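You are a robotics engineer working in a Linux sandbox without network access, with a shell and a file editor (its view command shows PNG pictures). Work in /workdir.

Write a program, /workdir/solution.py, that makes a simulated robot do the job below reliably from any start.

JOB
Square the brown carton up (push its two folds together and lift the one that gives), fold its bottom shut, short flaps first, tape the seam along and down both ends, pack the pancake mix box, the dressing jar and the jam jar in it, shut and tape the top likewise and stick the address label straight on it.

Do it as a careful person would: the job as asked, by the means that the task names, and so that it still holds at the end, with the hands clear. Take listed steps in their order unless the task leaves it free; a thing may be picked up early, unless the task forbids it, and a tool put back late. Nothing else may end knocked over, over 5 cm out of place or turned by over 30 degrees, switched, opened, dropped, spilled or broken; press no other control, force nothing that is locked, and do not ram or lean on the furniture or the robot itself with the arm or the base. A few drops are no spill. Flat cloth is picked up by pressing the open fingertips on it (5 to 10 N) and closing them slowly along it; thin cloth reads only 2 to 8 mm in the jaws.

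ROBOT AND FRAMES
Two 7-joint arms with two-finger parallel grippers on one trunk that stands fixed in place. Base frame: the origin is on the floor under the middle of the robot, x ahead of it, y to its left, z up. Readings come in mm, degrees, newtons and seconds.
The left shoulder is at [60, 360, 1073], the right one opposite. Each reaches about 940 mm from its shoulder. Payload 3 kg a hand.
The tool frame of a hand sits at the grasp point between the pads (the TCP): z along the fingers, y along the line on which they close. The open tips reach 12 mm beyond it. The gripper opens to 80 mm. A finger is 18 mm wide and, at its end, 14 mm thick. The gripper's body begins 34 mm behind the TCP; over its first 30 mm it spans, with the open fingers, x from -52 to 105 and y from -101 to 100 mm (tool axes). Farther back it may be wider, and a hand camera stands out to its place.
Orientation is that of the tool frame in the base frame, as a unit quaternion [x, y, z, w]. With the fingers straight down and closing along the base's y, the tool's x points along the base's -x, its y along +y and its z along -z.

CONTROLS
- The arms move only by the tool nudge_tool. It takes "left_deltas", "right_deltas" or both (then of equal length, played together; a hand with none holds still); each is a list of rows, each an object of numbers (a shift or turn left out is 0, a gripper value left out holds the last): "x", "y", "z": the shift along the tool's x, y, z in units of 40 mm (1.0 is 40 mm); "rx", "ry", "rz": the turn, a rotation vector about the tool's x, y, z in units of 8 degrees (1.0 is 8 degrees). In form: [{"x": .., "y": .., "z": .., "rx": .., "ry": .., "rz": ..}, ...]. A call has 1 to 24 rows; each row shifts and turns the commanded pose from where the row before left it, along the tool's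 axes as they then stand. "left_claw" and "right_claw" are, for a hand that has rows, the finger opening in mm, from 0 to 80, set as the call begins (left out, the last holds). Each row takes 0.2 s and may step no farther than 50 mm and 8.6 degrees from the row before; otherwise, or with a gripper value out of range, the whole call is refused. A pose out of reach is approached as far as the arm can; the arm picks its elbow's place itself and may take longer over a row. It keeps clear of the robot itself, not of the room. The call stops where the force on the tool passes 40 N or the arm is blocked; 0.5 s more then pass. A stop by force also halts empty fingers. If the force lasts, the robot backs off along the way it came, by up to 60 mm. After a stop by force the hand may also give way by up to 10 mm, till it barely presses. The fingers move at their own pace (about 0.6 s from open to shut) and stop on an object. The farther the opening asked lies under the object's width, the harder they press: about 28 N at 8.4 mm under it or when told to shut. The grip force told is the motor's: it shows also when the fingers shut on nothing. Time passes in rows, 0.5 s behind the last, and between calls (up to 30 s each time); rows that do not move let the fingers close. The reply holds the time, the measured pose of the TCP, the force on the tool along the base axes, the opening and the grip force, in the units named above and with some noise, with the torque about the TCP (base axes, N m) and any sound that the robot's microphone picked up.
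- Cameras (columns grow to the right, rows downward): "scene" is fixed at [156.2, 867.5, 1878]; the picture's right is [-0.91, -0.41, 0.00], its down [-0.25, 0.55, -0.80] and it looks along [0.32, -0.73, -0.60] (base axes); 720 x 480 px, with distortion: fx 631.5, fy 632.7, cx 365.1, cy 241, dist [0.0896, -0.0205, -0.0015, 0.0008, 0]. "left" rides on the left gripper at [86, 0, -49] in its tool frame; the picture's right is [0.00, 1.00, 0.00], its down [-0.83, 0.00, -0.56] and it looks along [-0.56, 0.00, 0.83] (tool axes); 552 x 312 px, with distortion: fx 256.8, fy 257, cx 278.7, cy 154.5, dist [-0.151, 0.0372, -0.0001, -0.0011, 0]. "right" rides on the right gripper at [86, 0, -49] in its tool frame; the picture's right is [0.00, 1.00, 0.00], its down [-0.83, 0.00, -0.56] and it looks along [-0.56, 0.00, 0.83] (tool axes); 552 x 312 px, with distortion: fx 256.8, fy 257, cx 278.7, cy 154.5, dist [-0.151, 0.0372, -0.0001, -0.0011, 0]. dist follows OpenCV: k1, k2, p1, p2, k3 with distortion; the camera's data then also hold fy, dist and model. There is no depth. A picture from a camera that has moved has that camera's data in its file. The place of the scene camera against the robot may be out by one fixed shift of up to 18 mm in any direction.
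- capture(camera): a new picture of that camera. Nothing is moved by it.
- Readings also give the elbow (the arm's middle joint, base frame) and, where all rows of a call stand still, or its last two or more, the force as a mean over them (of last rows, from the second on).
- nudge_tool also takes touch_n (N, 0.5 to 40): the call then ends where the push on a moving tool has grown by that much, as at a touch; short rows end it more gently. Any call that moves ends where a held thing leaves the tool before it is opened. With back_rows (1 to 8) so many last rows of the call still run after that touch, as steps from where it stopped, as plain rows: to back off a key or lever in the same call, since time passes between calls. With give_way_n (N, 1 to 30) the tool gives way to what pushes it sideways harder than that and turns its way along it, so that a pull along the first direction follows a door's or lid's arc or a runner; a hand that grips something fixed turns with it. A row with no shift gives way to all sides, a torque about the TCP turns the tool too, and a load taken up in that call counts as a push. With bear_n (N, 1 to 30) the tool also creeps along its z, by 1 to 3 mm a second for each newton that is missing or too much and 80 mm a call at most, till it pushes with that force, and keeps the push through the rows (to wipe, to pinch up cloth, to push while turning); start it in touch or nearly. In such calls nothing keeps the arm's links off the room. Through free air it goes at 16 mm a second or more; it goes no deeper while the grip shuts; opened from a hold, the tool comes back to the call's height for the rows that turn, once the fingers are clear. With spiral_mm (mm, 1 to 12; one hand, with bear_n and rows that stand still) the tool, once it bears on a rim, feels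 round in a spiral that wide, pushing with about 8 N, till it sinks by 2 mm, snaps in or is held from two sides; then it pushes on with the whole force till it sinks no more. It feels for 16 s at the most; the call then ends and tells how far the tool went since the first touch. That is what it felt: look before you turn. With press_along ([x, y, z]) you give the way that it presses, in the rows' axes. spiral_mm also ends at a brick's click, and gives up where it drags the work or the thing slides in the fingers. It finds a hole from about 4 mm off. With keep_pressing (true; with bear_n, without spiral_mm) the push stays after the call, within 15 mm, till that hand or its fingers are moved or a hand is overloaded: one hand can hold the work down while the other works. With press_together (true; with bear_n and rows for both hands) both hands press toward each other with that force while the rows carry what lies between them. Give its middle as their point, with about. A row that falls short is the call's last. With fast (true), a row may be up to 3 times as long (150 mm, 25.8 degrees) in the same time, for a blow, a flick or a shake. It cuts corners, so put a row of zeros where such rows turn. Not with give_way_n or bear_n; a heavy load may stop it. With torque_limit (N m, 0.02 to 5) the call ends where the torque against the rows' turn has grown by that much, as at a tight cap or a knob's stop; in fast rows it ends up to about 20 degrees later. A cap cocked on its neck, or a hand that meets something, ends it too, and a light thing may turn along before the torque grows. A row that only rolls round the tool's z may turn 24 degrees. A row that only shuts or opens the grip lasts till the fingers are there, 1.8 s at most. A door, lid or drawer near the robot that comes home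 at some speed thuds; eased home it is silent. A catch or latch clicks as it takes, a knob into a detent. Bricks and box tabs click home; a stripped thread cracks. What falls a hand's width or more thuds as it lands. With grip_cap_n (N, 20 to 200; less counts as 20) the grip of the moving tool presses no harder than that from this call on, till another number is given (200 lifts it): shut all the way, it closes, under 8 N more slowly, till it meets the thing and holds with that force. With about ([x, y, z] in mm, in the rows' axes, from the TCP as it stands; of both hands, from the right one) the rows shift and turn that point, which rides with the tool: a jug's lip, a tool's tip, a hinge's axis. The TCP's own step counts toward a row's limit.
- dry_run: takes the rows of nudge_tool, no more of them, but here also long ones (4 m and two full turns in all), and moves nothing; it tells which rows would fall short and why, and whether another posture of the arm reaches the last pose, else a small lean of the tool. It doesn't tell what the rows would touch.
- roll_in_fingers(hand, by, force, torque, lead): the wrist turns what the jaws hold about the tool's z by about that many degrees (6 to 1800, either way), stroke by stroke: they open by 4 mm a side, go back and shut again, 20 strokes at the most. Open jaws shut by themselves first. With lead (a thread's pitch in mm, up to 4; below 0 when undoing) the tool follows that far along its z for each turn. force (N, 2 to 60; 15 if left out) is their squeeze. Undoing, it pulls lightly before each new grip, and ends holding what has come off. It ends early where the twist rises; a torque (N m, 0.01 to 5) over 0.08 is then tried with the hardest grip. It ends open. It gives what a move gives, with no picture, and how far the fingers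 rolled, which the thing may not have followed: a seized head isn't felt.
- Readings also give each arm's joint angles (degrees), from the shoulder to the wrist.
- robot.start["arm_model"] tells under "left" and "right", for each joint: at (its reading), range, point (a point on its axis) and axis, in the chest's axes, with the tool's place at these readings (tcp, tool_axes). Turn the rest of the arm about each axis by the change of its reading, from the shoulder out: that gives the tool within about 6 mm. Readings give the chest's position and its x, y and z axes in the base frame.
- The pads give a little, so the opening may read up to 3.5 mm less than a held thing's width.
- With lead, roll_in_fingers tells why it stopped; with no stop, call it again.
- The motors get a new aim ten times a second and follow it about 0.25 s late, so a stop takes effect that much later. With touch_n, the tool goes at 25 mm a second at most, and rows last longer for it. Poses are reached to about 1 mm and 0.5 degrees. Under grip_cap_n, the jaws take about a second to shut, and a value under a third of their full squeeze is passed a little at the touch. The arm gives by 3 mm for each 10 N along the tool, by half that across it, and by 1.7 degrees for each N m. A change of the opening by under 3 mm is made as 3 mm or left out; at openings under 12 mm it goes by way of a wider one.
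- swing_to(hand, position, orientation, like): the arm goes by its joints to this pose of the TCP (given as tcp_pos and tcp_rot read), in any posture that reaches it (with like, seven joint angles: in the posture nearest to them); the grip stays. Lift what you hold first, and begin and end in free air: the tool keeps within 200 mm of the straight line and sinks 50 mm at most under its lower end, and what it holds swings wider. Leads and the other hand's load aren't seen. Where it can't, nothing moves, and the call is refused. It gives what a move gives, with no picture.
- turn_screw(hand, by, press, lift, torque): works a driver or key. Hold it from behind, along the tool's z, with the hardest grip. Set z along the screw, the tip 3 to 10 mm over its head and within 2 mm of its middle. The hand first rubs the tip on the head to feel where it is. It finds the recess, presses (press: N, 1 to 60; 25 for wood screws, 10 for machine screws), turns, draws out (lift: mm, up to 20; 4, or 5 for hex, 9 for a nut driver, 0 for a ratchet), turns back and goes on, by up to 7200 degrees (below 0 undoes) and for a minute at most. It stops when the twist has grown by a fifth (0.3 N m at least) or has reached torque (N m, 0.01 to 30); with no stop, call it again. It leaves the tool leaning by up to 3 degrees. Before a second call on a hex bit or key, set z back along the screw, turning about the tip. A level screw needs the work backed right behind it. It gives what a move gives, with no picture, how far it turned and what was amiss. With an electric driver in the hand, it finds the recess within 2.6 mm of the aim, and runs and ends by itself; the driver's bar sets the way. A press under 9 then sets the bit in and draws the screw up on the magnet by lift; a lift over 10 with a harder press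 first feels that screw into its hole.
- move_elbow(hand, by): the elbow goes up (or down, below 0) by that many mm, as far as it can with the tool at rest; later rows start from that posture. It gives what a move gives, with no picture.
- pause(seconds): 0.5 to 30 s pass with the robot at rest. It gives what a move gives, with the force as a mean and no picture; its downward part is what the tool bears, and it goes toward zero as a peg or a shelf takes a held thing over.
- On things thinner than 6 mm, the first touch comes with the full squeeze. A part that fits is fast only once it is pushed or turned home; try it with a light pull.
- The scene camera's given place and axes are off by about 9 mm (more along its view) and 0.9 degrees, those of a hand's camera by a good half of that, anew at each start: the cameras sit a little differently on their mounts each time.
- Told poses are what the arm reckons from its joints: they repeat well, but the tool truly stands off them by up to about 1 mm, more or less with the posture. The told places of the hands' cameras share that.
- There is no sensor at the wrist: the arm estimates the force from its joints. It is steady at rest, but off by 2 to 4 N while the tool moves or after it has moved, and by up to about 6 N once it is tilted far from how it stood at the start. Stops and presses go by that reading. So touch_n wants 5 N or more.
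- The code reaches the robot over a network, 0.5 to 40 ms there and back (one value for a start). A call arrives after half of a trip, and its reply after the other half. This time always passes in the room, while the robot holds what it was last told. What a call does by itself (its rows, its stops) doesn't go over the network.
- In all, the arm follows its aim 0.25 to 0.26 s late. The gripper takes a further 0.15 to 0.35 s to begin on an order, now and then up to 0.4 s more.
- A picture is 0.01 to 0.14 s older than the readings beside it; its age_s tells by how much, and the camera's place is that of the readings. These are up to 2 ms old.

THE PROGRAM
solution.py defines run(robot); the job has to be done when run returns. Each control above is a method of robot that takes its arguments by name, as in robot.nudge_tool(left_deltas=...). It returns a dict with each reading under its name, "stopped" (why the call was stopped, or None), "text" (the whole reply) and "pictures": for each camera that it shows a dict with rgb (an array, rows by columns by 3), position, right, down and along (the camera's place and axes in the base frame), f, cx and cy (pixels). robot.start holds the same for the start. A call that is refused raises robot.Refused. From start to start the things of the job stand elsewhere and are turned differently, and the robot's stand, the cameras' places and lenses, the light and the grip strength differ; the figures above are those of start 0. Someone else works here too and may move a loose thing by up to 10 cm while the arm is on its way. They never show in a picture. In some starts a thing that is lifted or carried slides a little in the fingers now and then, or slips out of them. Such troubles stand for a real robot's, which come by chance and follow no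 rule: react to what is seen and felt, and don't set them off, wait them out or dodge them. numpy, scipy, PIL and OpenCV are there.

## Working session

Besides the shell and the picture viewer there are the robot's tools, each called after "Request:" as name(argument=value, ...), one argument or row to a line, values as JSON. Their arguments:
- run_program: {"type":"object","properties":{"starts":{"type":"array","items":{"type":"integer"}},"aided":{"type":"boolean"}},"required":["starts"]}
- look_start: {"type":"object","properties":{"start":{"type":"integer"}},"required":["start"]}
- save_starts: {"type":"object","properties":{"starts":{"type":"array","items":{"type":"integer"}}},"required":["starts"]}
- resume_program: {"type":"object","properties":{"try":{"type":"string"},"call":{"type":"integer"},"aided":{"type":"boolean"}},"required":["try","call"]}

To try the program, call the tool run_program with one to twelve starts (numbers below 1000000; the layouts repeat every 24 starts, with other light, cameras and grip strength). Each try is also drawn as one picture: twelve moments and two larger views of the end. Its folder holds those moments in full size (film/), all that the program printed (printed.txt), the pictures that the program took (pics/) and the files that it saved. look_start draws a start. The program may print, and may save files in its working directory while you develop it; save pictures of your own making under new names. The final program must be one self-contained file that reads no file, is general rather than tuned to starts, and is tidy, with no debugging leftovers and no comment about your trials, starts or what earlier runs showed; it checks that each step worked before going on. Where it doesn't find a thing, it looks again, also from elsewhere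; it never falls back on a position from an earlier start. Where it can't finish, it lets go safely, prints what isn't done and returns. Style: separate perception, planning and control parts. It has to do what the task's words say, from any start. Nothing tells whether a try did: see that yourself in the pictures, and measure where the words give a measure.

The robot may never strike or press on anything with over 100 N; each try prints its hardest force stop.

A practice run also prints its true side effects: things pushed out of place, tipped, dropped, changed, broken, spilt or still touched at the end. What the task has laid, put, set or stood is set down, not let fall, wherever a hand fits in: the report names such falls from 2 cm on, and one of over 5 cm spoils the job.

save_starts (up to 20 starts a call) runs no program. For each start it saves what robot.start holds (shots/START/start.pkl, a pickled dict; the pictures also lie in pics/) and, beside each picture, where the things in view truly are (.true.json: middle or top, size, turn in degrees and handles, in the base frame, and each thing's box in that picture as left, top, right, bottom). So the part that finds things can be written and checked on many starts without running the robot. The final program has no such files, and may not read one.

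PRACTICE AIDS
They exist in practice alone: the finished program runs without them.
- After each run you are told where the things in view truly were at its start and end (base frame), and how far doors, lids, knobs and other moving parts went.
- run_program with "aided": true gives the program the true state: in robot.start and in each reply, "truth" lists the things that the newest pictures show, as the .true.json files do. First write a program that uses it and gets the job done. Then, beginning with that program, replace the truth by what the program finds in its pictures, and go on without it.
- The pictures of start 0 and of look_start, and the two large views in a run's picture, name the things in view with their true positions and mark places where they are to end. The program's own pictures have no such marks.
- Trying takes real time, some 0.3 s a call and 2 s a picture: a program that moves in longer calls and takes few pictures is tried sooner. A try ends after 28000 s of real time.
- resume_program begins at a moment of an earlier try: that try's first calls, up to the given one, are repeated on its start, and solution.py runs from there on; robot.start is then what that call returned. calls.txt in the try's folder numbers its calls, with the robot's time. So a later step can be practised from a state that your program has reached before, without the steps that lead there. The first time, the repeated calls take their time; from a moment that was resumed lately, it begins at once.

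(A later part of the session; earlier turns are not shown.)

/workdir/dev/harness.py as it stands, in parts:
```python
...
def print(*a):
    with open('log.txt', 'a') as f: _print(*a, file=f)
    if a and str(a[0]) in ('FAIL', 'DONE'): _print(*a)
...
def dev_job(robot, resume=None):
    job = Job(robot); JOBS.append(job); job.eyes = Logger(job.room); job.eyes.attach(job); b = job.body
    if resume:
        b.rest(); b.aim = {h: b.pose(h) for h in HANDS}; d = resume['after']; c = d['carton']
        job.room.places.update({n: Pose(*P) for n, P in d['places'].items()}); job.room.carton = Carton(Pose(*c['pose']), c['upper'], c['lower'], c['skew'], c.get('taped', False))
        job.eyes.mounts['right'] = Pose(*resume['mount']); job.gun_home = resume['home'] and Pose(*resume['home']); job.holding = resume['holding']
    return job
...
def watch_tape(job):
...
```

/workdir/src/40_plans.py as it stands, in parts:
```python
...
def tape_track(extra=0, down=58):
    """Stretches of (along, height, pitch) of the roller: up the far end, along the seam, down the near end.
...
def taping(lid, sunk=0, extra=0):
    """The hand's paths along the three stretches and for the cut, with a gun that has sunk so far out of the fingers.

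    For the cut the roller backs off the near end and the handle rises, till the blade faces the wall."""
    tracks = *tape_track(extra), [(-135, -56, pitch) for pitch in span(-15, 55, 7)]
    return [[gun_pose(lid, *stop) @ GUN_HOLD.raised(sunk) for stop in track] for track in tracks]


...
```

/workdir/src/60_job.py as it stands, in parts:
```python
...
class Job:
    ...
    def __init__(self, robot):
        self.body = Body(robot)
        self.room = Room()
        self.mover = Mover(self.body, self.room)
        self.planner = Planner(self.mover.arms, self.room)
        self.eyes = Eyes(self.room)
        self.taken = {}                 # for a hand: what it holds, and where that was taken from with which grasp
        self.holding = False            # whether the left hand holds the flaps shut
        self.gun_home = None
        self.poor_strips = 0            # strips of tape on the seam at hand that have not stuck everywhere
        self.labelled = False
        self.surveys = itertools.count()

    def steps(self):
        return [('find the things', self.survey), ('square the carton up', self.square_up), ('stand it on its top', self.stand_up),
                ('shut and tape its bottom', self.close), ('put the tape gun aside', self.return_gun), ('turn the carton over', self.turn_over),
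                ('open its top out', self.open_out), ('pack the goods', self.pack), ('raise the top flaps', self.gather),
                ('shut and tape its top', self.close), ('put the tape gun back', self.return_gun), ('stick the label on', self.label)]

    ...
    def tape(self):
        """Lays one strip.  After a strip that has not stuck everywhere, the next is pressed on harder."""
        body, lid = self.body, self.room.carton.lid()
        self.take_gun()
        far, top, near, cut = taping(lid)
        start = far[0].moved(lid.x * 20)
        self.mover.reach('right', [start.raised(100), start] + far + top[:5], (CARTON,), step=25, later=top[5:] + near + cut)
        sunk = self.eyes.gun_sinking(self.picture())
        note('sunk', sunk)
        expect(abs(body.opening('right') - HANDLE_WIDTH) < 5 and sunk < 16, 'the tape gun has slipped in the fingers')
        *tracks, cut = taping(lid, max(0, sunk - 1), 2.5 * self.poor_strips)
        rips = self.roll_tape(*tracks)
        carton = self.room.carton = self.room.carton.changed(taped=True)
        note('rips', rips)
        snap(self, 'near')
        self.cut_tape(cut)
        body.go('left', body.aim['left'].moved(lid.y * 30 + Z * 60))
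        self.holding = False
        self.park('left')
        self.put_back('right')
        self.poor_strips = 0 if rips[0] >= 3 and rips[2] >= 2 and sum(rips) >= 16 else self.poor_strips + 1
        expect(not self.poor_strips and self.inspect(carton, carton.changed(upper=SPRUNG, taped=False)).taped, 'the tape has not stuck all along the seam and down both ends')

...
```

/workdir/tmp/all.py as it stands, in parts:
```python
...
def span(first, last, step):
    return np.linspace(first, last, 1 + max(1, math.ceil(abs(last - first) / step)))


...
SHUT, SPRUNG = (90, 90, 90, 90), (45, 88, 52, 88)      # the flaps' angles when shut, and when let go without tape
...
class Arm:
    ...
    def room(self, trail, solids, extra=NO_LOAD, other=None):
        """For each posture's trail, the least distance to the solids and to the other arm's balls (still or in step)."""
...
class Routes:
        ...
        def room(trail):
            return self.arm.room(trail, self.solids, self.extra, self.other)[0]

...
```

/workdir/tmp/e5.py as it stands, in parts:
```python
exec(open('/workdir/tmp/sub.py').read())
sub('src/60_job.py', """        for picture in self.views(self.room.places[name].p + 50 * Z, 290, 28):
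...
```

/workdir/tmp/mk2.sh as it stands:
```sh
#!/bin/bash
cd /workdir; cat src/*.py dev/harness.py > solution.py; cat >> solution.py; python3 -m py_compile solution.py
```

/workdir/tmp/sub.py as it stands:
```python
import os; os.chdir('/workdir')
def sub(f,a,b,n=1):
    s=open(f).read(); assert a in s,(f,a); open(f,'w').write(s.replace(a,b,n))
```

```bash
cd /workdir; sed -n 293,345p src/60_job.py; cat src/40_plans.py
```

```text
        floor = self.room.carton.floor()
        body.go('right', *fold_arc(floor, self.room.carton.skew, 133), step=4)
        body.rest(6)
        back = fold_arc(floor, 130, 92)
        body.go('right', *back, step=5)
        body.go('right', back[-1].moved(30 * Z - 8 * floor.y))
        expect(abs(self.inspect(Carton.lying(floor, 90)).skew - 90) < 7, 'the carton is not square')

    def stand_up(self):
        body, carton = self.body, self.room.carton
        if carton.stands():
            self.inspect()
            return
        poses = standing_up(carton, self.planner.site())
        paths = ([pinch.moved(carton.pose.z * 45)] + riding(pinch, [carton.pose] + poses)
                 for pinch in (flap_pinch(carton, aside, camera) for aside in (20, 40, 60) for camera in (1, -1)))
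        path = self.planner.best(paths, CARTON, hand='left')
        self.park('right')
        self.mover.reach('left', path, (CARTON,), 30)
        body.go('left', path[1], step=8)
        expect(1 < body.grip('left', 0) < 7, 'the flap is not in the fingers')
        body.go('left', *path[2:-1], step=15, swivel=4)
        body.go('left', path[-1], step=2)
        expect(body.opening('left') > 1, 'the carton has slipped out of the fingers')
        self.room.carton = carton.changed(pose=poses[-1].raised(1.5))
        body.grip('left', 30)
        body.go('left', path[-1].raised(60))
        self.inspect()

    def press_along(self, hand, above, path, step=5):
        """Comes down on the first pose of a path and follows it."""
        self.body.go(hand, *above, step=10)
        self.body.go(hand, path[0], step=2)
        self.body.go(hand, *path[1:], step=step)

    def ride_flap(self, above, path):
        self.mover.reach('right', above + path, (CARTON,), 0)
        self.press_along('right', above, path)

    def centre(self):
        """Slides the standing carton to its site, if it has wandered off and has a flap up to take it by."""
        body = self.body
        for _ in range(3):
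            carton = self.room.carton
            goal = self.planner.site().at_height(carton.pose.p[2])
            if np.all(np.abs(goal.inner(carton.pose.p)) < (10, 18, 1)) and goal.angle_to(carton.pose) < 3.5 or abs(carton.upper[RIGHT]) > 25:
                return
            path = self.planner.best((flap_slide(carton, goal, camera) for camera in (1, -1)), CARTON)
            self.mover.reach('right', path, (CARTON,), 30)
            body.go('right', path[1], step=8)
            expect(1 < body.grip('right', 0) < 7, 'the flap is not in the fingers')
            body.go('right', *path[2:], step=5, swivel=2)
            body.grip('right', 30)
# =============================================================================================
# Planning: the paths of the steps
# =============================================================================================

SIDES = {'left': 1, 'right': -1}
LONG_WALLS = {'left': LEFT, 'right': RIGHT}


def by_hand(pairs):
    return {hand: [pair[hand] for pair in pairs] for hand in pairs[0]}


# ---- squaring the carton up

def fold_grip(floor, skew, left_push, right_push):
    """Fingertips in the notches of both folds.  The left hand leans out as the wall rises toward its camera."""
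    lean = ramp(skew, (15, 30, 45, 60, 70, 90), (10, 12, 25, 38, 45, 63))
    left_height = max(CARD, 1.5 + 18 * sin(lean), 2 + 61 * sin(lean) - 56 * cos(lean))
    crease = floor.at(0, -LENGTH / 2, CARD)
    left = crease + floor.y * math.sqrt(LENGTH ** 2 - (left_height - CARD) ** 2) + Z * (left_height - CARD)
    right = crease + (Z * sin(skew) - floor.y * cos(skew)) * (WIDTH - right_push)
    return {'left': Pose.touching(left + unit(right - left) * left_push, leaning(-floor.y, lean), TIP_CAMERA_SIDE),
            'right': Pose.touching(right, leaning(floor.y, 10), TIP_CAMERA_SIDE)}


def fold_approach(floor, skew=2):
    apart = fold_grip(floor, skew, -7, -7)
    return {hand: [pose.raised(110), pose.raised(12), pose] for hand, pose in apart.items()}


def fold_lift(start, goal, first=2):
    """The folds are pushed together and the right one is lifted, while the carton is slid to its goal."""
    pairs = []
    for skew in span(first, 90, 4):
        push = ramp(skew, (6, 15, 30, 45, 70, 78), (8, 6, 4, 3, 3, 1))
        pairs.append(fold_grip(start.toward(goal, ramp(skew, (max(20, first), 86), (0, 1))), skew, push, push))
    return by_hand(pairs + [fold_grip(goal, 90, 1, 4)])


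def fold_release(floor):
    pose = fold_grip(floor, 90, 1, 4)['left']
    return [pose.moved(floor.y * 8 - Z * 3), pose.moved(floor.y * 22 - Z * 2), pose.moved(floor.y * 45 + Z * 60),
            pose.moved(floor.y * 60 + Z * 200)]


def fold_arc(floor, first, last):
    """The right fingertips alone carry their fold on, bearing on it so that the carton stays put."""
    return [fold_grip(floor, skew, 0, ramp(skew, (90, 115, 133), (4, 2.5, 1.5)) if last > first else -1)['right']
            for skew in span(first, last, 4)]


# ---- standing it up

def flap_pinch(carton, aside, camera):
    """A level hand on the edge of the uppermost flap of the lying tube."""
    flap = carton.flap(LEFT)
    pointing = turn(Z, -20) @ -flap.z
    return Pose(flap.at(0, 0, FLAP - 11) + carton.floor().y * aside, axes(pointing, camera * np.cross(Z, pointing)))


def standing_up(carton, place):
    """The carton's poses from lying to standing on its flaps at a place."""
    floor, poses = carton.floor(), []
    swivel = wrap(place.yaw - floor.yaw + 90, 180)
    swivel += 180 if swivel < 0 else 0
    for share in np.linspace(0, 1, 13):
        tip = 90 * ramp(share, (0, 0.7), (0, 1))
        under = (WIDTH / 2 + CARD) * cos(tip) + ON_FLAPS * sin(tip)
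        middle = floor.p + (place.p - floor.p) * share + Z * (under + 25)
        poses.append(Pose(middle, turn(Z, swivel * ramp(share, (0.1, 1), (0, 1))) @ turn(floor.y, tip) @ carton.pose.R))
    return poses + [poses[-1].raised(-19), poses[-1].raised(-26.5)]


def flap_slide(carton, goal, camera):
    """A hand comes down on the edge of the right flap of the standing carton, and slides the carton by it."""
    flap = carton.flap(RIGHT)
    pinch = Pose(flap.at(0, 0, FLAP - 10), axes(-flap.z, camera * flap.x))
    return [pinch.backed(50)] + riding(pinch, [carton.pose, carton.pose.raised(1), goal.raised(1)])


# ---- folding the flaps

def short_fold(carton, wall, angle, press):
    """The shut right fingertips ride on the free edge of a short flap."""
    inward = -carton.wall(wall).y
    edge = carton.flap(wall, min(angle, 90)).at(0, CARD / 2, FLAP) + carton.pose.y * 15 - inward * 2
    sunk = press + 59 * math.tan(math.radians(max(0, angle - 90)))
    return Pose.touching(edge - Z * sunk, leaning(carton.pose.y, 28), TIP_FAR_SIDE)


def short_folding(carton, wall):
    first = carton.upper[wall]
    touch = short_fold(carton, wall, first, 0)
    fold = [short_fold(carton, wall, angle, ramp(angle, (0, 20, 45, 90), (6, 4.5, 2, 0.5)))
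            for angle in span(first, 110, 5)]
    back = [short_fold(carton, wall, angle, -2) for angle in span(100, 40, 10)]
    return [touch.raised(35), touch.raised(4)], fold, back + [back[-1].raised(40)]


def short_hold(carton, angle):
    """The right fingertips on the free edges of both short flaps, and the opening with which they keep to the edges."""
    height = SHORT_HINGE + FLAP * cos(angle) + CARD / 2 * sin(angle) - 0.5
    return (Pose.touching(carton.pose.at(0, 15, height), leaning(carton.pose.y, 28), TIP_FAR_SIDE),
            ramp(angle, (55, 65, 75, 90), (80, 68, 60, 56)))


def long_fold(carton, hand, angle, press):
    """Shut fingertips ride on the free edge of a long flap; the left ones keep clear of the holding hand."""
    along, out, back, twist = (-85, 35, 35, 18) if hand == 'left' else (36, 30, 5, 0)
    box, wall = carton.pose, LONG_WALLS[hand]
    pointing = -Z - carton.wall(wall).y * math.tan(math.radians(out)) + box.x * math.tan(math.radians(back))
    edge = carton.flap(wall, angle).at(0, CARD / 2, FLAP) + box.x * along
    return Pose.touching(edge - Z * press, axes(pointing, -box.x) @ turn(Z, twist), TIP_CAMERA_SIDE)


def long_folding(carton, hand, first, last):
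    return [long_fold(carton, hand, angle, ramp(angle, (-30, 0, 20, 45, 90), (3, 4.5, 5.5, 2.5, 0)))
            for angle in span(first, last, 5)]


def seam_press(carton, depth=11):
    """The left fingertips astride the seam, at its near end."""
    lid = carton.lid()
    return Pose.touching(lid.at(-82, 0, -depth), leaning(-lid.x, -35), TIP_CAMERA_SIDE)


def side_press(carton, depth=13):
    """The left fingertips on the left flap, beside the gun's track."""
    lid = carton.lid()
    return Pose.touching(lid.at(20, 52, -depth), leaning(lid.y, -45), TIP_CAMERA_SIDE)


# ---- turning it over

SQUEEZE = 9              # mm by which each hand is sent into its wall


def tipped(carton, site):
    """The carton after a quarter turn: from bottom up on to its far end, and from there upright."""
    if carton.stands():
        return carton.changed(pose=site @ Pose((15, 0, LENGTH / 2 + CARD), turn(Y, 90) @ turn(Z, 90 - carton.skew)))
    return Carton(site.raised(ON_BOTTOM), lower=SHUT, skew=180 - carton.skew)


def pivot(carton, aside):
    """An upright frame between the long walls, aside from their middle along the tube."""
    return Pose(carton.pose.at(0, 0, aside), axes(carton.pose.y, np.cross(carton.pose.y, Z)) @ turn(X, 90))


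def wall_press(middle, side, angle, cone, press):
    """Fingertips on a long wall; the wrist points toward the robot at angle 0 and straight up at 90."""
    outward = side * middle.y
    wrist = outward * sin(cone) + (middle.z * sin(angle) - middle.x * cos(angle)) * cos(cone)
    return Pose.touching(middle.p + outward * (WIDTH / 2 + CARD - press), axes(-wrist, outward), TIP_FAR_SIDE)


def squeeze(middle, turned, press):
    """The left fingertips are a pivot; the open right ones turn the carton about it."""
    return {'left': wall_press(middle, 1, 75, 50, press), 'right': wall_press(middle, -1, 35 + turned, 45, press)}


def quarter_turn(carton, site):
    """Both hands' paths: down beside the carton, on to its walls, round with it, off the walls, and up."""
    aside = 0 if carton.stands() else 10
    start, goal = pivot(carton, -aside), pivot(tipped(carton, site), aside)
    below, beside = start.p[2] - site.p[2], goal.p[2] - site.p[2]
    turning = [squeeze(start.raised(12), 0, SQUEEZE)]
    for turned in span(0, 90, 7.5):
        height = site.p[2] + below * cos(turned) + beside * sin(turned) + 14
        turning.append(squeeze(start.toward(goal, turned / 90).at_height(height), turned, SQUEEZE))
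    return [by_hand(pairs) for pairs in (
        [squeeze(start.raised(130), 0, -25), squeeze(start, 0, -25), squeeze(start, 0, -6)],
        [squeeze(start, 0, SQUEEZE)],
        turning + [squeeze(goal.raised(5), 90, SQUEEZE), squeeze(goal.raised(-0.5), 90, SQUEEZE)],
        [squeeze(goal, 90, -15)],
        [squeeze(goal.raised(25), 90, -25), squeeze(goal.raised(190), 90, -60)])]


# ---- opening the top out for packing

def flap_push(flap, R, reach, face):
    """The fingertips' nearest edge on a flap's inner (-1) or outer (+1) face."""
    tip = min((TIP_CAMERA_SIDE, TIP_FAR_SIDE), key=lambda tip: face * (R @ tip) @ flap.y)
    return Pose.touching(flap.at(0, face * CARD / 2, reach), R, tip)


def long_spread(carton, angle):
    lean = ramp(-angle, (0, 40, 90), (22, 20, 8))
    return {hand: flap_push(carton.flap(wall, angle), leaning(carton.wall(wall).y, -lean), 63, -1)
            for hand, wall in LONG_WALLS.items()}


def long_gather(carton, angle, lean=35):
    """The fingers lift the spread long flaps by their edges, then push on their outer faces."""
    poses = {}
    for hand, wall in LONG_WALLS.items():
        flap, R = carton.flap(wall, angle), leaning(carton.wall(wall).y, -lean)
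        poses[hand] = (Pose.touching(flap.at(0, CARD / 2, FLAP), R, TIP_FAR_SIDE - 14 * Z) if angle < -lean
                       else Pose.touching(flap.at(0, CARD / 2, FLAP - 14), R, TIP_FAR_SIDE))
    return poses


# ---- taping

GUN_HOLD = Pose(GUN_GRIP, axes(-Z, -X))


def gun_pose(lid, along, height, pitch):
    """The gun with its roller's middle at this place over the seam, its handle raised by pitch."""
    forward, up = lid.x * cos(pitch) - Z * sin(pitch), lid.x * sin(pitch) + Z * cos(pitch)
    return Pose.touching(lid.at(along, 0, height), np.column_stack([forward, up, np.cross(forward, up)]), GUN_ROLLER)


def tape_track(extra=0, down=58):
    """Stretches of (along, height, pitch) of the roller: up the far end, along the seam, down the near end.

    The roller is sent into the card, and farthest at the far end, where the gun yields most in the fingers."""
    end, (far_gap, top_gap, near_gap) = LENGTH / 2 + CARD, ROLLER_RADIUS - vec(8.5, 5, 4.5) - extra
    far = [(end + far_gap, height, 95) for height in span(-down, 0, 10)]
    far += [(end + ramp(a, (0, 90), (far_gap, top_gap)) * cos(a), top_gap * sin(a), 95 - a * 20 / 90) for a in span(15, 90, 15)]
    top = [(along, top_gap, ramp(along, (-end, end), (35, 75))) for along in span(end, -end, 12)]
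    near = [(-end - near_gap * sin(a), top_gap * cos(a), 35 - a * 50 / 90) for a in span(10, 90, 10)]
    near += [(-end - near_gap, height, -15) for height in span(-8, -down, 10)]
    return far, top, near


def taping(lid, sunk=0, extra=0):
    """The hand's paths along the three stretches and for the cut, with a gun that has sunk so far out of the fingers.

    For the cut the roller backs off the near end and the handle rises, till the blade faces the wall."""
    tracks = *tape_track(extra), [(-135, -56, pitch) for pitch in span(-15, 55, 7)]
    return [[gun_pose(lid, *stop) @ GUN_HOLD.raised(sunk) for stop in track] for track in tracks]


# ---- labelling

LABEL_ASIDE = -36        # from the seam
LABEL_BALLS = np.array([(x, 0, z, radius) for x in (-20, 20) for z, radius in ((50, 22), (85, 36))], float)


def label_hold(frame, point, pitch, camera):
    """A hand that points along the frame's x and down by pitch, closing in the upright plane."""
    return Pose(point, axes(frame.x * cos(pitch) - Z * sin(pitch), camera * frame.y))


def label_peeling(feeder, camera):
    pinch = label_hold(feeder, feeder.outer(LABEL_END + (6, 0, 13)), 37, camera)
    lifts = ((0, 10), (8, 30), (25, 60), (45, 90), (50, 130))
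    return [pinch.backed(45), pinch] + [pinch.moved(feeder.x * ahead + Z * up) for ahead, up in lifts]


def label_laying(lid, camera):
    """The hanging label's far end is set on a long flap, and the hand comes down in an arc round it."""
    end = lid.at(LABEL_LENGTH / 2, LABEL_ASIDE, 0)
    arc = [label_hold(lid, end + 106 * (Z * sin(angle) - lid.x * cos(angle)), 45, camera) for angle in span(55, 12.5, 5)]
    return [arc[0].raised(50)] + arc


def label_dab(lid, along, depth):
    return Pose.touching(lid.at(along, LABEL_ASIDE, -depth), leaning(-lid.x, 0), 12 * Z)


# ---- taking things

def good_grasp(name, place, camera_side, lean):
    """The fingertips near the top of a good, which leaves the hand high above it."""
    height, aside = (PANCAKE_SIZE[2] - (5 if lean else 0), 0) if name == PANCAKE else (JAR_HEIGHT - 1, -lean / 5)
    return Pose(place.at(0, 0, height) + camera_side * aside, leaning(camera_side, lean))


def hub_hold(gun, azimuth, lean, short):
    """The fingertips on both sides of the gun's low knob, or pressed on its roll so far short of the knob."""
    outward = heading(azimuth)
    ahead, depth = (-short, 7) if short else (ramp(lean, (10, 20, 45), (-5, -1.5, 2)), 1)
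    return Pose.touching(gun.outer(GUN_HUB) + outward * ahead - Z * depth, leaning(outward, lean), TIP_FAR_SIDE)


def flat_press(floor, depth):
    """The open fingertips on the middle of the flat carton."""
    return Pose.touching(floor.at(0, -WIDTH / 2, 12 - depth), leaning(-floor.x, 0), 12 * Z)


def riding(pose, places):
    """The poses of a hand that goes with a thing through these places; it has this pose at the first."""
    hold = places[0].inverse() @ pose
    return [place @ hold for place in places]


def load_balls(name, hold):
    """Small balls all over a thing that is held; hold is the tool's pose in the thing's frame."""
    points = hold.inner(np.vstack([solid.surface(55) for solid in SHAPES[name]]))
    return np.column_stack([points, np.full(len(points), 4.0)])


# ---- looking

CAMERA_PLACE, CAMERA_SLANT = vec(86, 0, -49), 34
SURVEY_VIEWS = ((-60, -280, -25), (-20, -20, 5), (-80, 240, 40),              # the target on the table, and the azimuth
                (60, -330, 0), (60, 330, 55), (-120, 0, 25), (0, -200, 30), (0, 200, 15))
CALIBRATING_VIEWS = ((170, 8, 340), (85, 24, 400), (0, 0, 280), (-80, 24, 340))              # azimuth, slant, distance
OTHER_VIEWS = ((0, 0, 0), (45, 10, 0), (-45, 10, 0), (-20, 5, 30), (20, 5, 0), (0, 15, 130), (-20, 25, 60), (-80, 0, 0), (80, 0, 0))


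def viewpoint(target, azimuth, slant, distance):
    """The hand's pose whose camera looks at a target along azimuth, slanting so far from straight down."""
    sight = heading(azimuth) * sin(slant) - Z * cos(slant)
    return Pose.touching(target - sight * distance, leaning(-heading(azimuth), CAMERA_SLANT - slant), CAMERA_PLACE)
```

```bash
cd /workdir; cat dev/harness.py; cat src/45_choices.py
```

```text
import time, json, pickle, traceback
np.set_printoptions(precision=1, suppress=True, linewidth=200)
_print = print
def print(*a):
    with open('log.txt', 'a') as f: _print(*a, file=f)
    if a and str(a[0]) in ('FAIL', 'DONE'): _print(*a)
TRUE_NAMES = {GUN: 'red tape gun', LABEL: 'address label'}
pk = lambda P: P and (P.p, P.R)
def packed_room(room):
    c = room.carton
    return dict(places={k: pk(v) for k, v in room.places.items()}, centred=1, carton=c and dict(pose=pk(c.pose), upper=c.upper, lower=c.lower, skew=c.skew, taped=c.taped))
class Logger(Eyes):
    def attach(s, job):
        s.job, s.T, s.n, s.tally, s.calls = job, {}, 0, '', 0; b = job.body; ask = b.ask
        def asked(control, **k):
            rep = ask(control, **k); s.calls += 1
            if rep.get('pictures'): s.T = {t['name']: t for t in rep.get('truth', [])}
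            if rep['stopped'] and 'touch_n' not in k: print('    stopped', str(rep['stopped'])[:90], 'call', s.calls, *[(h[0], b.pose(h).p, b.force(h), b.opening(h), b.joints(h)[0].round()) for h in HANDS if h + '_deltas' in k or k.get('hand') == h])
            if 'short' in rep['text']: print('    SHORT', [l[:200] for l in rep['text'].split('\n') if 'short' in l], rep.get('left_joint angles'), rep.get('right_joint angles'))
            if 'thud' in rep['text']: print('    THUD t%.0f' % rep['clock'])
            elif any(l.startswith('heard') and 'rip' not in l for l in rep['text'].split('\n')): print('    heard t%.0f' % rep['clock'], [l[:100] for l in rep['text'].split('\n') if l.startswith('heard')])
            return rep
        b.ask = asked
    def report(s, name, thing, views, shown, agreeing): s.tally += ' %s %d/%d' % (name[:4], agreeing.sum(), np.sum(shown))
    def keep(s, kind, name, views, prior):
        s.n += 1; j = s.job
        vs = [{**{k: v for k, v in view.items() if k != 'rgb'}, 'png': cv2.imencode('.png', view['rgb'])[1]} for view in views]
        pickle.dump(dict(kind=kind, name=name, views=vs, prior=prior, after=packed_room(s.room), truth=s.T, mount=pk(s.mounts['right']), home=pk(j.gun_home), holding=j.holding,
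                         tool=pk(j.body.pose('right')), q={h: j.body.joints(h) for h in HANDS}, w={h: j.body.opening(h) for h in HANDS}, opening=j.body.opening('right'), clock=j.body.reading['clock']), open('look%03d.pkl' % s.n, 'wb'))
        out = '  %3d t%.0f' % (s.n, j.body.reading['clock']); return out
    def off(s, name):
        t, P = s.T.get(TRUE_NAMES.get(name, name)), s.room.places.get(name)
        if not t or not P: return ''
        return 'err(%.1f %.1f %.1f)%s' % (*(P.p[:2] - t['centre'][:2]), 0 if 'jar' in name else wrap(P.yaw - t['yaw'], 90), ' TILT %s' % t['tilt'] if t['tilt'] else '')
    def carton_off(s):
        c = s.room.carton; F = [t for n, t in s.T.items() if n.endswith('flap') and 'pivot' in t]; W = [t for n, t in s.T.items() if n.endswith('wall')]
        if not F: return ''
        keys = [(k, e) for k in range(4) for e in (1, -1)]; H = np.array([c.flap(k, end=e).p for k, e in keys]); idx = [np.linalg.norm(H - t['pivot'], axis=1).argmin() for t in F]
        d = np.mean([H[i] - t['pivot'] for t, i in zip(F, idx)], axis=0); up = {keys[i][0]: t['now'] for t, i in zip(F, idx) if keys[i][1] > 0}
        return 'err%s true %s%s' % (d, ' '.join('%.0f' % up[k] if k in up else '-' for k in range(4)) if c.stands() else '', ' skew %.1f' % (180 - W[0]['now'] if 'back' in W[0]['name'] else W[0]['now']) if W else '')
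    def survey(s, views):
        s.tally = ''; prior = packed_room(s.room); ok = Eyes.survey(s, views)
        print(s.keep('survey', None, views, prior) if not ok else ' ', 'survey', len(views), ok, s.tally); return ok
    def calibrate(s, views):
        s.tally = ''; prior = packed_room(s.room); Eyes.calibrate(s, views); m = s.mounts['right']
        print(s.keep('calibrate', None, views, prior), len(views), s.tally, 'mount', m.p, np.degrees(to_rotvec(m.R)), *['%s %s %.0f' % (n[:4], P.p[:2], P.yaw) for n, P in s.room.places.items()])
    def moved(s, prior, but):
        return ' '.join('GLANCE %s %s' % (n, P.p[:2] - prior['places'][n][0][:2]) for n, P in s.room.places.items() if n != but and np.abs(P.p - prior['places'][n][0]).max() > 1)
    def locate(s, name, view, *a):
        s.tally = ''; prior = packed_room(s.room); ok = Eyes.locate(s, name, view, *a); P = s.room.places[name]; by = np.linalg.norm(P.p - prior['places'][name][0])
        print(s.keep('locate', name, [view], prior), view['hand'][0], '' if ok else 'MISS', s.tally, P.p[:2], round(P.yaw), s.off(name), 'BY %.0f' % by if by > 8 else '', s.moved(prior, name)); return ok
    def seek_label(s, view):
        s.tally = ''; P = Eyes.seek_label(s, view); t = s.T.get('address label'); lid = s.room.carton.lid()
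        print(s.keep('label', LABEL, [view], packed_room(s.room)), s.tally, t and (lid.inner(t['centre']), wrap(t['yaw'] - lid.yaw, 90), t['tilt'])); return P
    def inspect(s, views, *a):
        s.tally = ''; prior = packed_room(s.room); ok = Eyes.inspect(s, views, *a); c = s.room.carton; P = c.floor() if c.lies() else c.pose if c.stands() else pivot(c, 0); by = np.linalg.norm(c.pose.p - prior['carton']['pose'][0])
        print(s.keep('inspect', None, views, prior), '' if ok else 'MISS', s.tally, P.p[:2], '%.1f' % P.yaw, np.round(c.upper).astype(int) if c.stands() else '', '%.1f' % c.skew, s.carton_off(), 'BY %.0f' % by if by > 8 else '', s.moved(prior, None)); return ok
JOBS = []
def dev_job(robot, resume=None):
    job = Job(robot); JOBS.append(job); job.eyes = Logger(job.room); job.eyes.attach(job); b = job.body
    if resume:
        b.rest(); b.aim = {h: b.pose(h) for h in HANDS}; d = resume['after']; c = d['carton']
        job.room.places.update({n: Pose(*P) for n, P in d['places'].items()}); job.room.carton = Carton(Pose(*c['pose']), c['upper'], c['lower'], c['skew'], c.get('taped', False))
        job.eyes.mounts['right'] = Pose(*resume['mount']); job.gun_home = resume['home'] and Pose(*resume['home']); job.holding = resume['holding']
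    return job
def st(job, tag=''):
    b = job.body; print(tag, 't%.0f' % b.reading['clock'], *[f"{h[0].upper()} {b.pose(h).p} F{b.force(h)} w{b.opening(h)}" for h in HANDS])
def chk(job, tag=''):
    b = job.body; F = [b.force(h) for h in HANDS]; b.picture('scene'); print('   ', tag, job.eyes.carton_off(), *F)
def snap(job, tag):
    b = job.body; F = [b.force(h) for h in HANDS]; view = job.picture(); e = job.eyes; t = e.T.get('red tape gun' if 'right' in job.taken else 'address label')
    print(e.keep('snap', tag, [view], None), tag, *F, b.opening('right'), 'rips %d snaps %d' % (b.sounds.count('rip'), b.sounds.count('snap')), t and (b.pose('right').inner(t['centre']), t['tilt']))
def note(tag, e):
    if tag != 'trouble': return print('  NOTE', tag, e)
    J = JOBS[-1]; print(J.eyes.keep('trouble', str(e), [], None), 'state', *[J.body.joints(h)[0].round() for h in HANDS])
    print('  TROUBLE', e, [(f.name, f.lineno) for f in traceback.extract_tb(e.__traceback__)[1:] if f.name not in ('go', 'move', 'expect')])
def steps(job, first=0, last=99):
    for k, (task, step) in list(enumerate(job.steps()))[first:last + 1]:
        print('==', k, step.__name__, round(job.body.reading['clock']), 'call', job.eyes.calls)
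        try: complaint = job.attempt(step)
        except Exception as e: complaint = traceback.format_exc()
        if complaint: print('FAIL', complaint); st(job); job.body.picture('scene'); return
    if last > 90: job.let_go(); print('DONE', round(job.body.reading['clock']))

def ends(job):
    c = job.room.carton; lid = c.lid()
    for az, sl, x in ((lid.yaw + 10, 55, -108), (lid.yaw + 165, 38, 108)):
        for a, s in ((0, 0), (-25, 0), (25, -8), (-50, -8)):
            if possible(lambda: job.mover.reach('right', [viewpoint(lid.at(x, 0, -45), az + a, sl + s, 230)], claw=80)):
                print(job.eyes.keep('end', 'near' if x < 0 else 'far', [job.picture()], None), 'end', x); break
def watch_tape(job):
    b = job.body; move, roll, close = b.move, job.roll_tape, job.close; state = dict(on=False)
    def moved(paths, **k):
        b.ROWS = 2 if state['on'] and 'right' in paths and k.get('step') == 3 else 24
        try: return move(paths, **k)
        finally: b.ROWS = 24
    ask = b.ask; marks = []
    def asked(control, **k):
        n = len(b.sounds); rep = ask(control, **k)
        if state['on'] and b.sounds[n:]:
            r = job.room.carton.lid().inner((b.pose('right') @ GUN_HOLD.inverse()).outer(GUN_ROLLER)); marks.append('%s(%.0f,%.0f)' % (''.join(w[0] for w in b.sounds[n:]), r[0], r[2]))
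        return rep
    def rolled(*a):
        state['on'] = True; marks.clear()
        try: return roll(*a)
        finally: state['on'] = False; print('  NOTE marks', *marks)
    def closed():
        close(); ends(job)
    closed.__name__ = 'close'
    b.move, b.ask, job.roll_tape, job.close = moved, asked, rolled, closed
# =============================================================================================
# Planning: where to work and how to take things
# =============================================================================================

BEST_SITE = vec(648, -215, 0)          # where both hands reach all of the carton best
FOLD_OFFSET = (-20, -110, 0)           # where the carton is squared up, from there
PARKS = {'left': Pose((400, 230, 1100), DOWN), 'right': Pose((430, -520, 1100), DOWN)}
UPRIGHT_REACH = 790                    # from the shoulder, with the fingers straight down
OUTLINES = {name: np.vstack([solid.surface(30) for solid in SHAPES[name]]) for name in (*GOODS, GUN)}
PACKING_LEANS = {PANCAKE: 15, DRESSING: -14, JAM: -14}
SHIFTING_LEANS = (0, -14, 14, -28, 28)
CARRYING_HEIGHTS = (16, JAR_HEIGHT + 14, 2 * ON_BOTTOM + FLAP + 14)
SLOTS = {PANCAKE: 0, DRESSING: 60, JAM: -60}      # along the carton


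def hand_balls(poses, opening=0):
    balls = np.vstack([HAND_BALLS, finger_balls(opening)])
    return np.vstack([np.column_stack([pose.outer(balls[:, :3]), balls[:, 3]]) for pose in poses])


def ball_room(balls, solids):
    return float(clearance(balls[:, :3], solids, balls[:, 3]))


def hand_room(poses, solids, opening=0):
    return ball_room(hand_balls(poses, opening), solids)


def gap(name, place, solids):
    return float(clearance(place.outer(OUTLINES[name]), solids))


class Planner:
    """Chooses places and grasps that suit the room and the arms."""

    def __init__(self, arms, room):
        self.arms, self.room = arms, room

    def on_table(self, points):
        """How far inside the table's edges the outermost of these points is."""
        inside = vec(TABLE_DEPTH, TABLE_WIDTH) / 2 - np.abs(self.room.places[TABLE].inner(points)[..., :2])
        return float(inside.min())

    def out_from(self, hand, point):
        return level(point - self.arms[hand].shoulder)

    def best(self, paths, *handled, hand='right', opening=0, enough=Routes.GOOD + 4):
        """The path that the arm can follow best."""
        solids, best = self.room.solids(*handled), (0, None)
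        for path in paths:
            rating = self.arms[hand].best_rating(path, solids, finger_balls(opening))
            if rating > best[0]:
                best = rating, path
            if rating >= enough:
                break
        if best[1] is None:
            raise Trouble('the %s hand cannot reach there' % hand)
        return best[1]

    @staticmethod
    def slide(name, start, goal, solids):
        """The places through which a thing slides to a goal without meeting these solids, or None."""
        least = min(10, *(gap(name, place, solids) - 2 for place in (start, goal)))
        middle, across = start.toward(goal, 0.5), np.cross(Z, unit(goal.p - start.p + 1e-6 * X))
        for bend in (0, -20, 20, -40, 40, -70, 70):
            way = between(start, middle.moved(across * bend), 4)[:-1] + between(middle.moved(across * bend), goal, 4)
            if clearance(np.vstack([place.outer(OUTLINES[name]) for place in way]), solids) >= least:
                return way
        return None

    # ---- the places of the carton

    def site(self):
        """Where the carton is to stand: as near the best place as the table allows."""
        table = self.room.places[TABLE]
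        corners = block((-LENGTH / 2, LENGTH / 2), (-WIDTH / 2, WIDTH / 2), (0, 0)).corners()
        site = Pose(BEST_SITE).at_height(table.p[2])
        return site.moved(table.x * max(0, -TABLE_DEPTH / 2 - table.inner(site.outer(corners))[:, 0].min()))

    def fold_goal(self):
        site = self.site()
        goal = site @ Pose(FOLD_OFFSET)
        return goal.moved(self.room.places[TABLE].x * max(0, 10 - self.on_table(goal.outer([(-40, -105, 0), (-40, 105, 0)]))))

    def fold_room(self, floor):
        """How much room the hands have at the folds of the flat carton; below 0 it cannot be squared there."""
        poses = fold_grip(floor, 2, -7, -7)
        fixed = self.obstacles(CARTON, *GOODS)
        return min(hand_room(poses.values(), fixed, 30) - 5,
                   830 - np.linalg.norm(self.out_from('left', poses['left'].p)),
                   self.on_table(floor.outer([(0, -LENGTH / 2, 0), (0, LENGTH / 2, 0)])) - 25,
                   25 - abs(floor.yaw))

    def fold_start(self):
        """Where to slide the flat carton so that both hands get at its folds."""
        now, goal = self.room.carton.floor(), self.fold_goal()
        fixed = self.room.solids(CARTON, TABLE, *GOODS)
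        outline = now.inner(np.vstack([solid.surface(60) for solid in self.room.carton.solids()]))
        places = [Pose.upright(goal.at(ahead, aside, 0), yaw) for ahead in range(-30, 91, 15) for aside in range(50, 231, 15)
                  for yaw in np.clip(now.yaw + vec(0, -10, 10, -20), -15, 15)]
        places.sort(key=lambda place: 2 * (place.p - goal.p) @ goal.y + place.distance_to(now) + 3 * place.angle_to(now))
        least = min(5, clearance(now.outer(outline), fixed) - 1)
        for place in places:
            if self.fold_room(place) >= 12 and all(clearance(pose.outer(outline), fixed) >= least for pose in between(now, place)):
                return place
        raise Trouble('there is no room to square the carton up')

    def working_space(self, flat=None):
        """Balls that fill what the carton and the hands sweep low over the table; flat is where the flat carton is slid."""
        site, now = self.site(), self.room.carton
        standing, upright = Carton(site.raised(ON_FLAPS)), Carton(site.raised(ON_BOTTOM))
        cartons, poses = [now] + [upright.changed(upper=(angle, 0, angle, 0)) for angle in (-100, -135)], []
        if flat is not None:
            goal = self.fold_goal()
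            cartons += [Carton.lying(pose, 2) for pose in between(now.floor(), flat, 4)]
            cartons += [Carton.lying(pose, skew) for pose, skew in zip(between(flat, goal, 3), (20, 40, 65, 90))]
            cartons += [Carton(pose) for pose in standing_up(cartons[-1], site)[::2]]
            poses += fold_approach(flat)['left'] + fold_lift(flat, goal)['left'][::2] + fold_release(goal)
        if flat is not None or now.pose.p[2] > upright.pose.p[2] + 20:
            cartons += [Carton(site.moved(site.x * ahead).raised(ON_BOTTOM), lower=SHUT) for ahead in (-30, 30)]
            for stage in (standing if flat is not None else now, tipped(standing, site)):
                poses += [pose for paths in quarter_turn(stage, site) for pose in paths['left']]
        poses += [long_spread(upright, angle)['left'] for angle in (-100, -135)]
        poses += taping(standing.lid())[0][:2]
        points = np.vstack([solid.surface(40) for carton in cartons for solid in carton.solids()])
        balls = np.vstack([hand_balls(poses, 30), np.column_stack([points, np.full(len(points), 6.0)])])
        return balls[balls[:, 2] - balls[:, 3] < site.p[2] + JAR_HEIGHT + 25]

    # ---- the goods

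    def reaches(self, hand, pose, spare=0):
        """Whether a grasp is within the arm's reach, which grows as the hand leans toward its shoulder."""
        outward = self.out_from(hand, pose.p)
        return np.linalg.norm(outward) + spare < UPRIGHT_REACH + 165 * (pose.z @ unit(outward))

    def grasps(self, hand, name, place, leans, solids, spare=0):
        """The grasps of a good at a place that are within reach and clear of these solids, with so much to spare."""
        inward = bearing(-self.out_from(hand, place.p))
        sides = [place.yaw, place.yaw + 180] if name == PANCAKE else [inward + by for by in range(-180, 180, 30)]
        sides.sort(key=lambda side: abs(wrap(side - inward)))
        for lean, side in itertools.product(leans, sides):
            grasp = good_grasp(name, place, heading(side), lean)
            if self.reaches(hand, grasp, spare) and hand_room([grasp, grasp.raised(40), grasp.raised(90)], solids, 76) > 2 + spare / 2:
                yield grasp

    def obstacles(self, *but):
        return [solid for solid in self.room.solids(*but) if not solid.support]

    def in_way(self, name, place, space, margin=6):
        return ball_room(space, [solid.placed(place) for solid in SHAPES[name]]) < margin

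    def at_its_turn(self, name):
        """What will stand round a good when it is to be packed."""
        carton = self.room.carton if self.room.carton.lower == SHUT else Carton(self.site().raised(ON_BOTTOM), lower=SHUT)
        if carton.upper[LEFT] > -30:
            carton = carton.changed(upper=(-68, 0, -68, 0))
        return self.obstacles(CARTON, *GOODS[:GOODS.index(name) + 1]) + carton.solids()

    def packable(self, name, place, spare=0):
        """Whether the right hand will be able to take a good at this place as it has to for packing."""
        return any(self.grasps('right', name, place, [PACKING_LEANS[name]], self.at_its_turn(name), spare))

    def takeable(self, name, place, spare=0):
        """Whether a hand will be able to take a good at this place in some way."""
        solids = self.at_its_turn(name)
        return any(any(self.grasps(hand, name, place, SHIFTING_LEANS, solids, spare)) for hand in HANDS)

    def spare_places(self, name):
        """Free places on the table for a good, the nearest first.  The right side is needed till the carton is upright."""
        table, now = self.room.places[TABLE], self.room.places[name]
        others = self.obstacles(name)
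        spots = np.array([table.at(x, y, 0) for x in np.arange(-TABLE_DEPTH / 2, TABLE_DEPTH / 2, 15)
                          for y in np.arange(-TABLE_WIDTH / 4, TABLE_WIDTH / 2, 15)])
        spots = spots[(clearance(spots[:, None] + 8 * Z, others) > 45) & ((spots[:, 1] > BEST_SITE[1]) | (self.room.carton.lower == SHUT))]
        places = [Pose.upright(spot, now.yaw + by) for spot in spots for by in ((0, -30, 30, -60, 60, 90) if name == PANCAKE else (0,))]
        places.sort(key=lambda place: place.distance_to(now) + abs(wrap(place.yaw - now.yaw)))
        return (place for place in places if self.on_table(place.outer(OUTLINES[name])) > 10 and gap(name, place, others) > 24)

    def shifting(self, name, *wishes):
        """The hand and path that take a good to the nearest place that meets the first wish that can be met.

        The path begins above the good, goes down to it and ends with the good set down."""
        now, solids = self.room.places[name], self.obstacles(name)
        grasps = [(hand, grasp) for lean in SHIFTING_LEANS for hand in ('right', 'left')
                  for grasp in self.grasps(hand, name, now, [lean], solids)]
        for wish in wishes if grasps else ():
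            tried = []
            for place in self.spare_places(name):
                if len(tried) > 30 or any(place.distance_to(old) + place.angle_to(old) < 25 for old in tried) or not wish(place):
                    continue
                tried.append(place)
                ways = (self.slide(name, now.raised(height), place.raised(height), solids) for height in CARRYING_HEIGHTS)
                way = next(filter(None, ways), None)
                for hand, grasp in grasps if way else ():
                    path = [grasp.raised(90)] + riding(grasp, [now] + way + [place])
                    if (self.reaches(hand, path[-1]) and hand_room(path[1:] + [path[-1].raised(45)], solids, 66) > 2
                            and hand_room(path[2:-1], self.room.carton.solids(), 66) > 8
                            and self.arms[hand].best_rating(path, self.room.solids(name), finger_balls(70)) > 4):
                        return hand, path
        raise Trouble('the %s cannot be set aside' % name)

    def clearing(self, name, space):
        """The shift that takes a good out of the working space, if possible to where it can be packed from."""
        def aside(place):
            return not self.in_way(name, place, space, 16)

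        return self.shifting(name, lambda place: aside(place) and self.packable(name, place, 8),
                             lambda place: aside(place) and self.takeable(name, place, 8), aside)

    def fetching(self, name, space):
        """The shift that takes a good to where it can be packed from."""
        now = self.room.places[name]
        return self.shifting(name, lambda place: place.distance_to(now) > 20 and not self.in_way(name, place, space)
                             and self.packable(name, place, 14))

    def freeing(self, name, blocked, space):
        """The shift that takes a good away from another one, which the hands do not get at."""
        near = [solid.placed(self.room.places[blocked]) for solid in SHAPES[blocked]]
        least = gap(name, self.room.places[name], near) + 45
        return self.shifting(name, lambda place: gap(name, place, near) > least and not self.in_way(name, place, space))

    def packing(self, name):
        """The path that puts a good in the open carton.

        The pancake box goes in the middle, where the hand's body just fits lengthwise; it passes the flaps askew."""
        box = self.room.carton.pose
        slot = box @ Pose((SLOTS[name], 0, 2 * CARD - ON_BOTTOM))
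        sides = [box.y, -box.y] if name == PANCAKE else [-box.x * np.sign(SLOTS[name])]
        rim = box.at(0, 0, LONG_HINGE)[2]
        clear = rim + FLAP + 12 + (PANCAKE_SIZE[2] if name == PANCAKE else JAR_HEIGHT)

        def paths():
            lean, others = PACKING_LEANS[name], self.obstacles(name)
            for grasp in self.grasps('right', name, self.room.places[name], [lean], others):
                for side, askew in itertools.product(sides, (35, -35) if name == PANCAKE else (0,)):
                    put, entry = (good_grasp(name, slot, turn(Z, by) @ side, lean) for by in (0, askew))
                    lowering = [entry.at_height(rim + 25), put.at_height(rim + 5), put]
                    for crossing in crossings(grasp.at_height(clear), entry.at_height(clear)):
                        yield [grasp.raised(90), grasp] + crossing + lowering
        return 'right', self.best(paths(), name, CARTON, opening=70)

    # ---- the tape gun

    def grip_room(self, gun):
        """How much room the hand has at the gun's handle; below 0 it cannot take the gun there."""
        grip = gun @ GUN_HOLD
        spare = UPRIGHT_REACH - 2 - np.linalg.norm(self.out_from('right', grip.p))
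        return min(spare, hand_room([grip, grip.raised(60)], self.obstacles(GUN), 50) - 2) if spare > 0 else spare

    def gun_slide(self, goal):
        return self.slide(GUN, self.room.places[GUN], goal, self.room.solids(GUN, TABLE))

    def gun_fetching(self):
        """The gun's slide to the nearest place where its handle can be taken."""
        now, others = self.room.places[GUN], self.room.solids(GUN, TABLE)
        hub = Pose(GUN_HUB * (1, 1, 0))
        places = [(now @ hub).moved(vec(ahead, aside, 0)) @ Pose.upright((0, 0, 0), yaw) @ hub.inverse()
                  for ahead in range(-240, 1, 12) for aside in range(-36, 240, 12) for yaw in range(-60, 41, 10)]
        places.sort(key=lambda place: place.distance_to(now) + 2 * place.angle_to(now))
        for room in (14, 8, 3):
            for place in places:
                if self.grip_room(place) >= room and gap(GUN, place, others) >= room:
                    way = self.gun_slide(place)
                    if way and any(self.gun_holds(way[-3:], 0)):
                        return way
        raise Trouble('there is no room to take the tape gun')

    def gun_holds(self, way, short):
        """The hand's paths that take the gun along a way: high above it, just above it, on it all the way, and up."""
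        far = max(way, key=lambda place: np.linalg.norm(self.out_from('right', place.outer(GUN_HUB))))
        outward, fixed = bearing(self.out_from('right', far.outer(GUN_HUB))), self.obstacles(GUN)
        for lean, aside in itertools.product((22, 32, 41, 49, 10), (0, -15, 15, -30, 30, -50, 50)):
            path = riding(hub_hold(far, outward + aside, lean, short), [far] + way)[1:]
            if all(self.reaches('right', pose) for pose in path) and hand_room(path + [path[0].raised(30), path[-1].raised(30)], fixed, 50) > 4:
                yield [path[0].raised(130), path[0].raised(12)] + path + [path[-1].raised(50)]

    def gun_dragging(self, way):
        """The path that takes the gun as far along a way as one hold does, and whether that is a pinch of its knob."""
        for short, count in itertools.product((0, 24, 34, 43), range(len(way), 1, -1)):
            length = way[0].distance_to(way[count - 1]) + way[0].angle_to(way[count - 1])
            if (count == len(way) or length > 20) and (not short or count == 2 or length < 60):
                try:
                    return self.best(self.gun_holds(way[:count], short), GUN, opening=50, enough=8), not short
                except Trouble:
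                    continue
        raise Trouble('the right hand cannot slide the tape gun')
```

```bash
cd /workdir; python3 - <<'E'
exec(open('/workdir/tmp/sub.py').read())
sub('src/40_plans.py','def tape_track(extra=0, down=58):','def tape_track(extra, down):')
sub('src/40_plans.py','def taping(lid, sunk=0, extra=0):','def taping(lid, sunk=0, extra=0, down=58):')
sub('src/40_plans.py','tracks = *tape_track(extra), [(-135, -56, pitch) for pitch in span(-15, 55, 7)]','tracks = *tape_track(extra, down), [(-135, 2 - down, pitch) for pitch in span(-15, 55, 7)]')
sub('src/60_job.py','far, top, near, cut = taping(lid)','down = self.top_down if self.room.carton.lower == SHUT else 58\n        far, top, near, cut = taping(lid, down=down)')
sub('src/60_job.py','taping(lid, max(0, sunk - 1), 2.5 * self.poor_strips)','taping(lid, max(0, sunk - 1), 2.5 * self.poor_strips, down)')
sub('src/60_job.py','        self.labelled = False\n        self.surveys','        self.labelled = False\n        self.top_down = 50\n        self.surveys')
E
tmp/mk2.sh <<'E'
def run(robot):
    job = dev_job(robot); watch_tape(job)
    job.top_down = (44, 48, 52)[int(round(robot.start['left_tcp_pos'][0] * 10)) % 3]; print('  NOTE down', job.top_down)
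    steps(job)
E
OMP_NUM_THREADS=1 timeout 500 python3 dev/fake.py -q 20 | cut -c1-200
```

```text
20 end 1261 594 p G8/9(215,10,l32,0s) G9/9(49,0,l32,0s) G7/9(236,-9,l32,0s) G9/9(59,-2,l32,0s) j p p* d* j* G8/9(215,10,l32,0s) G9/9(49,0,l32,0s) G9/9(236,-9,l32,0s)
```

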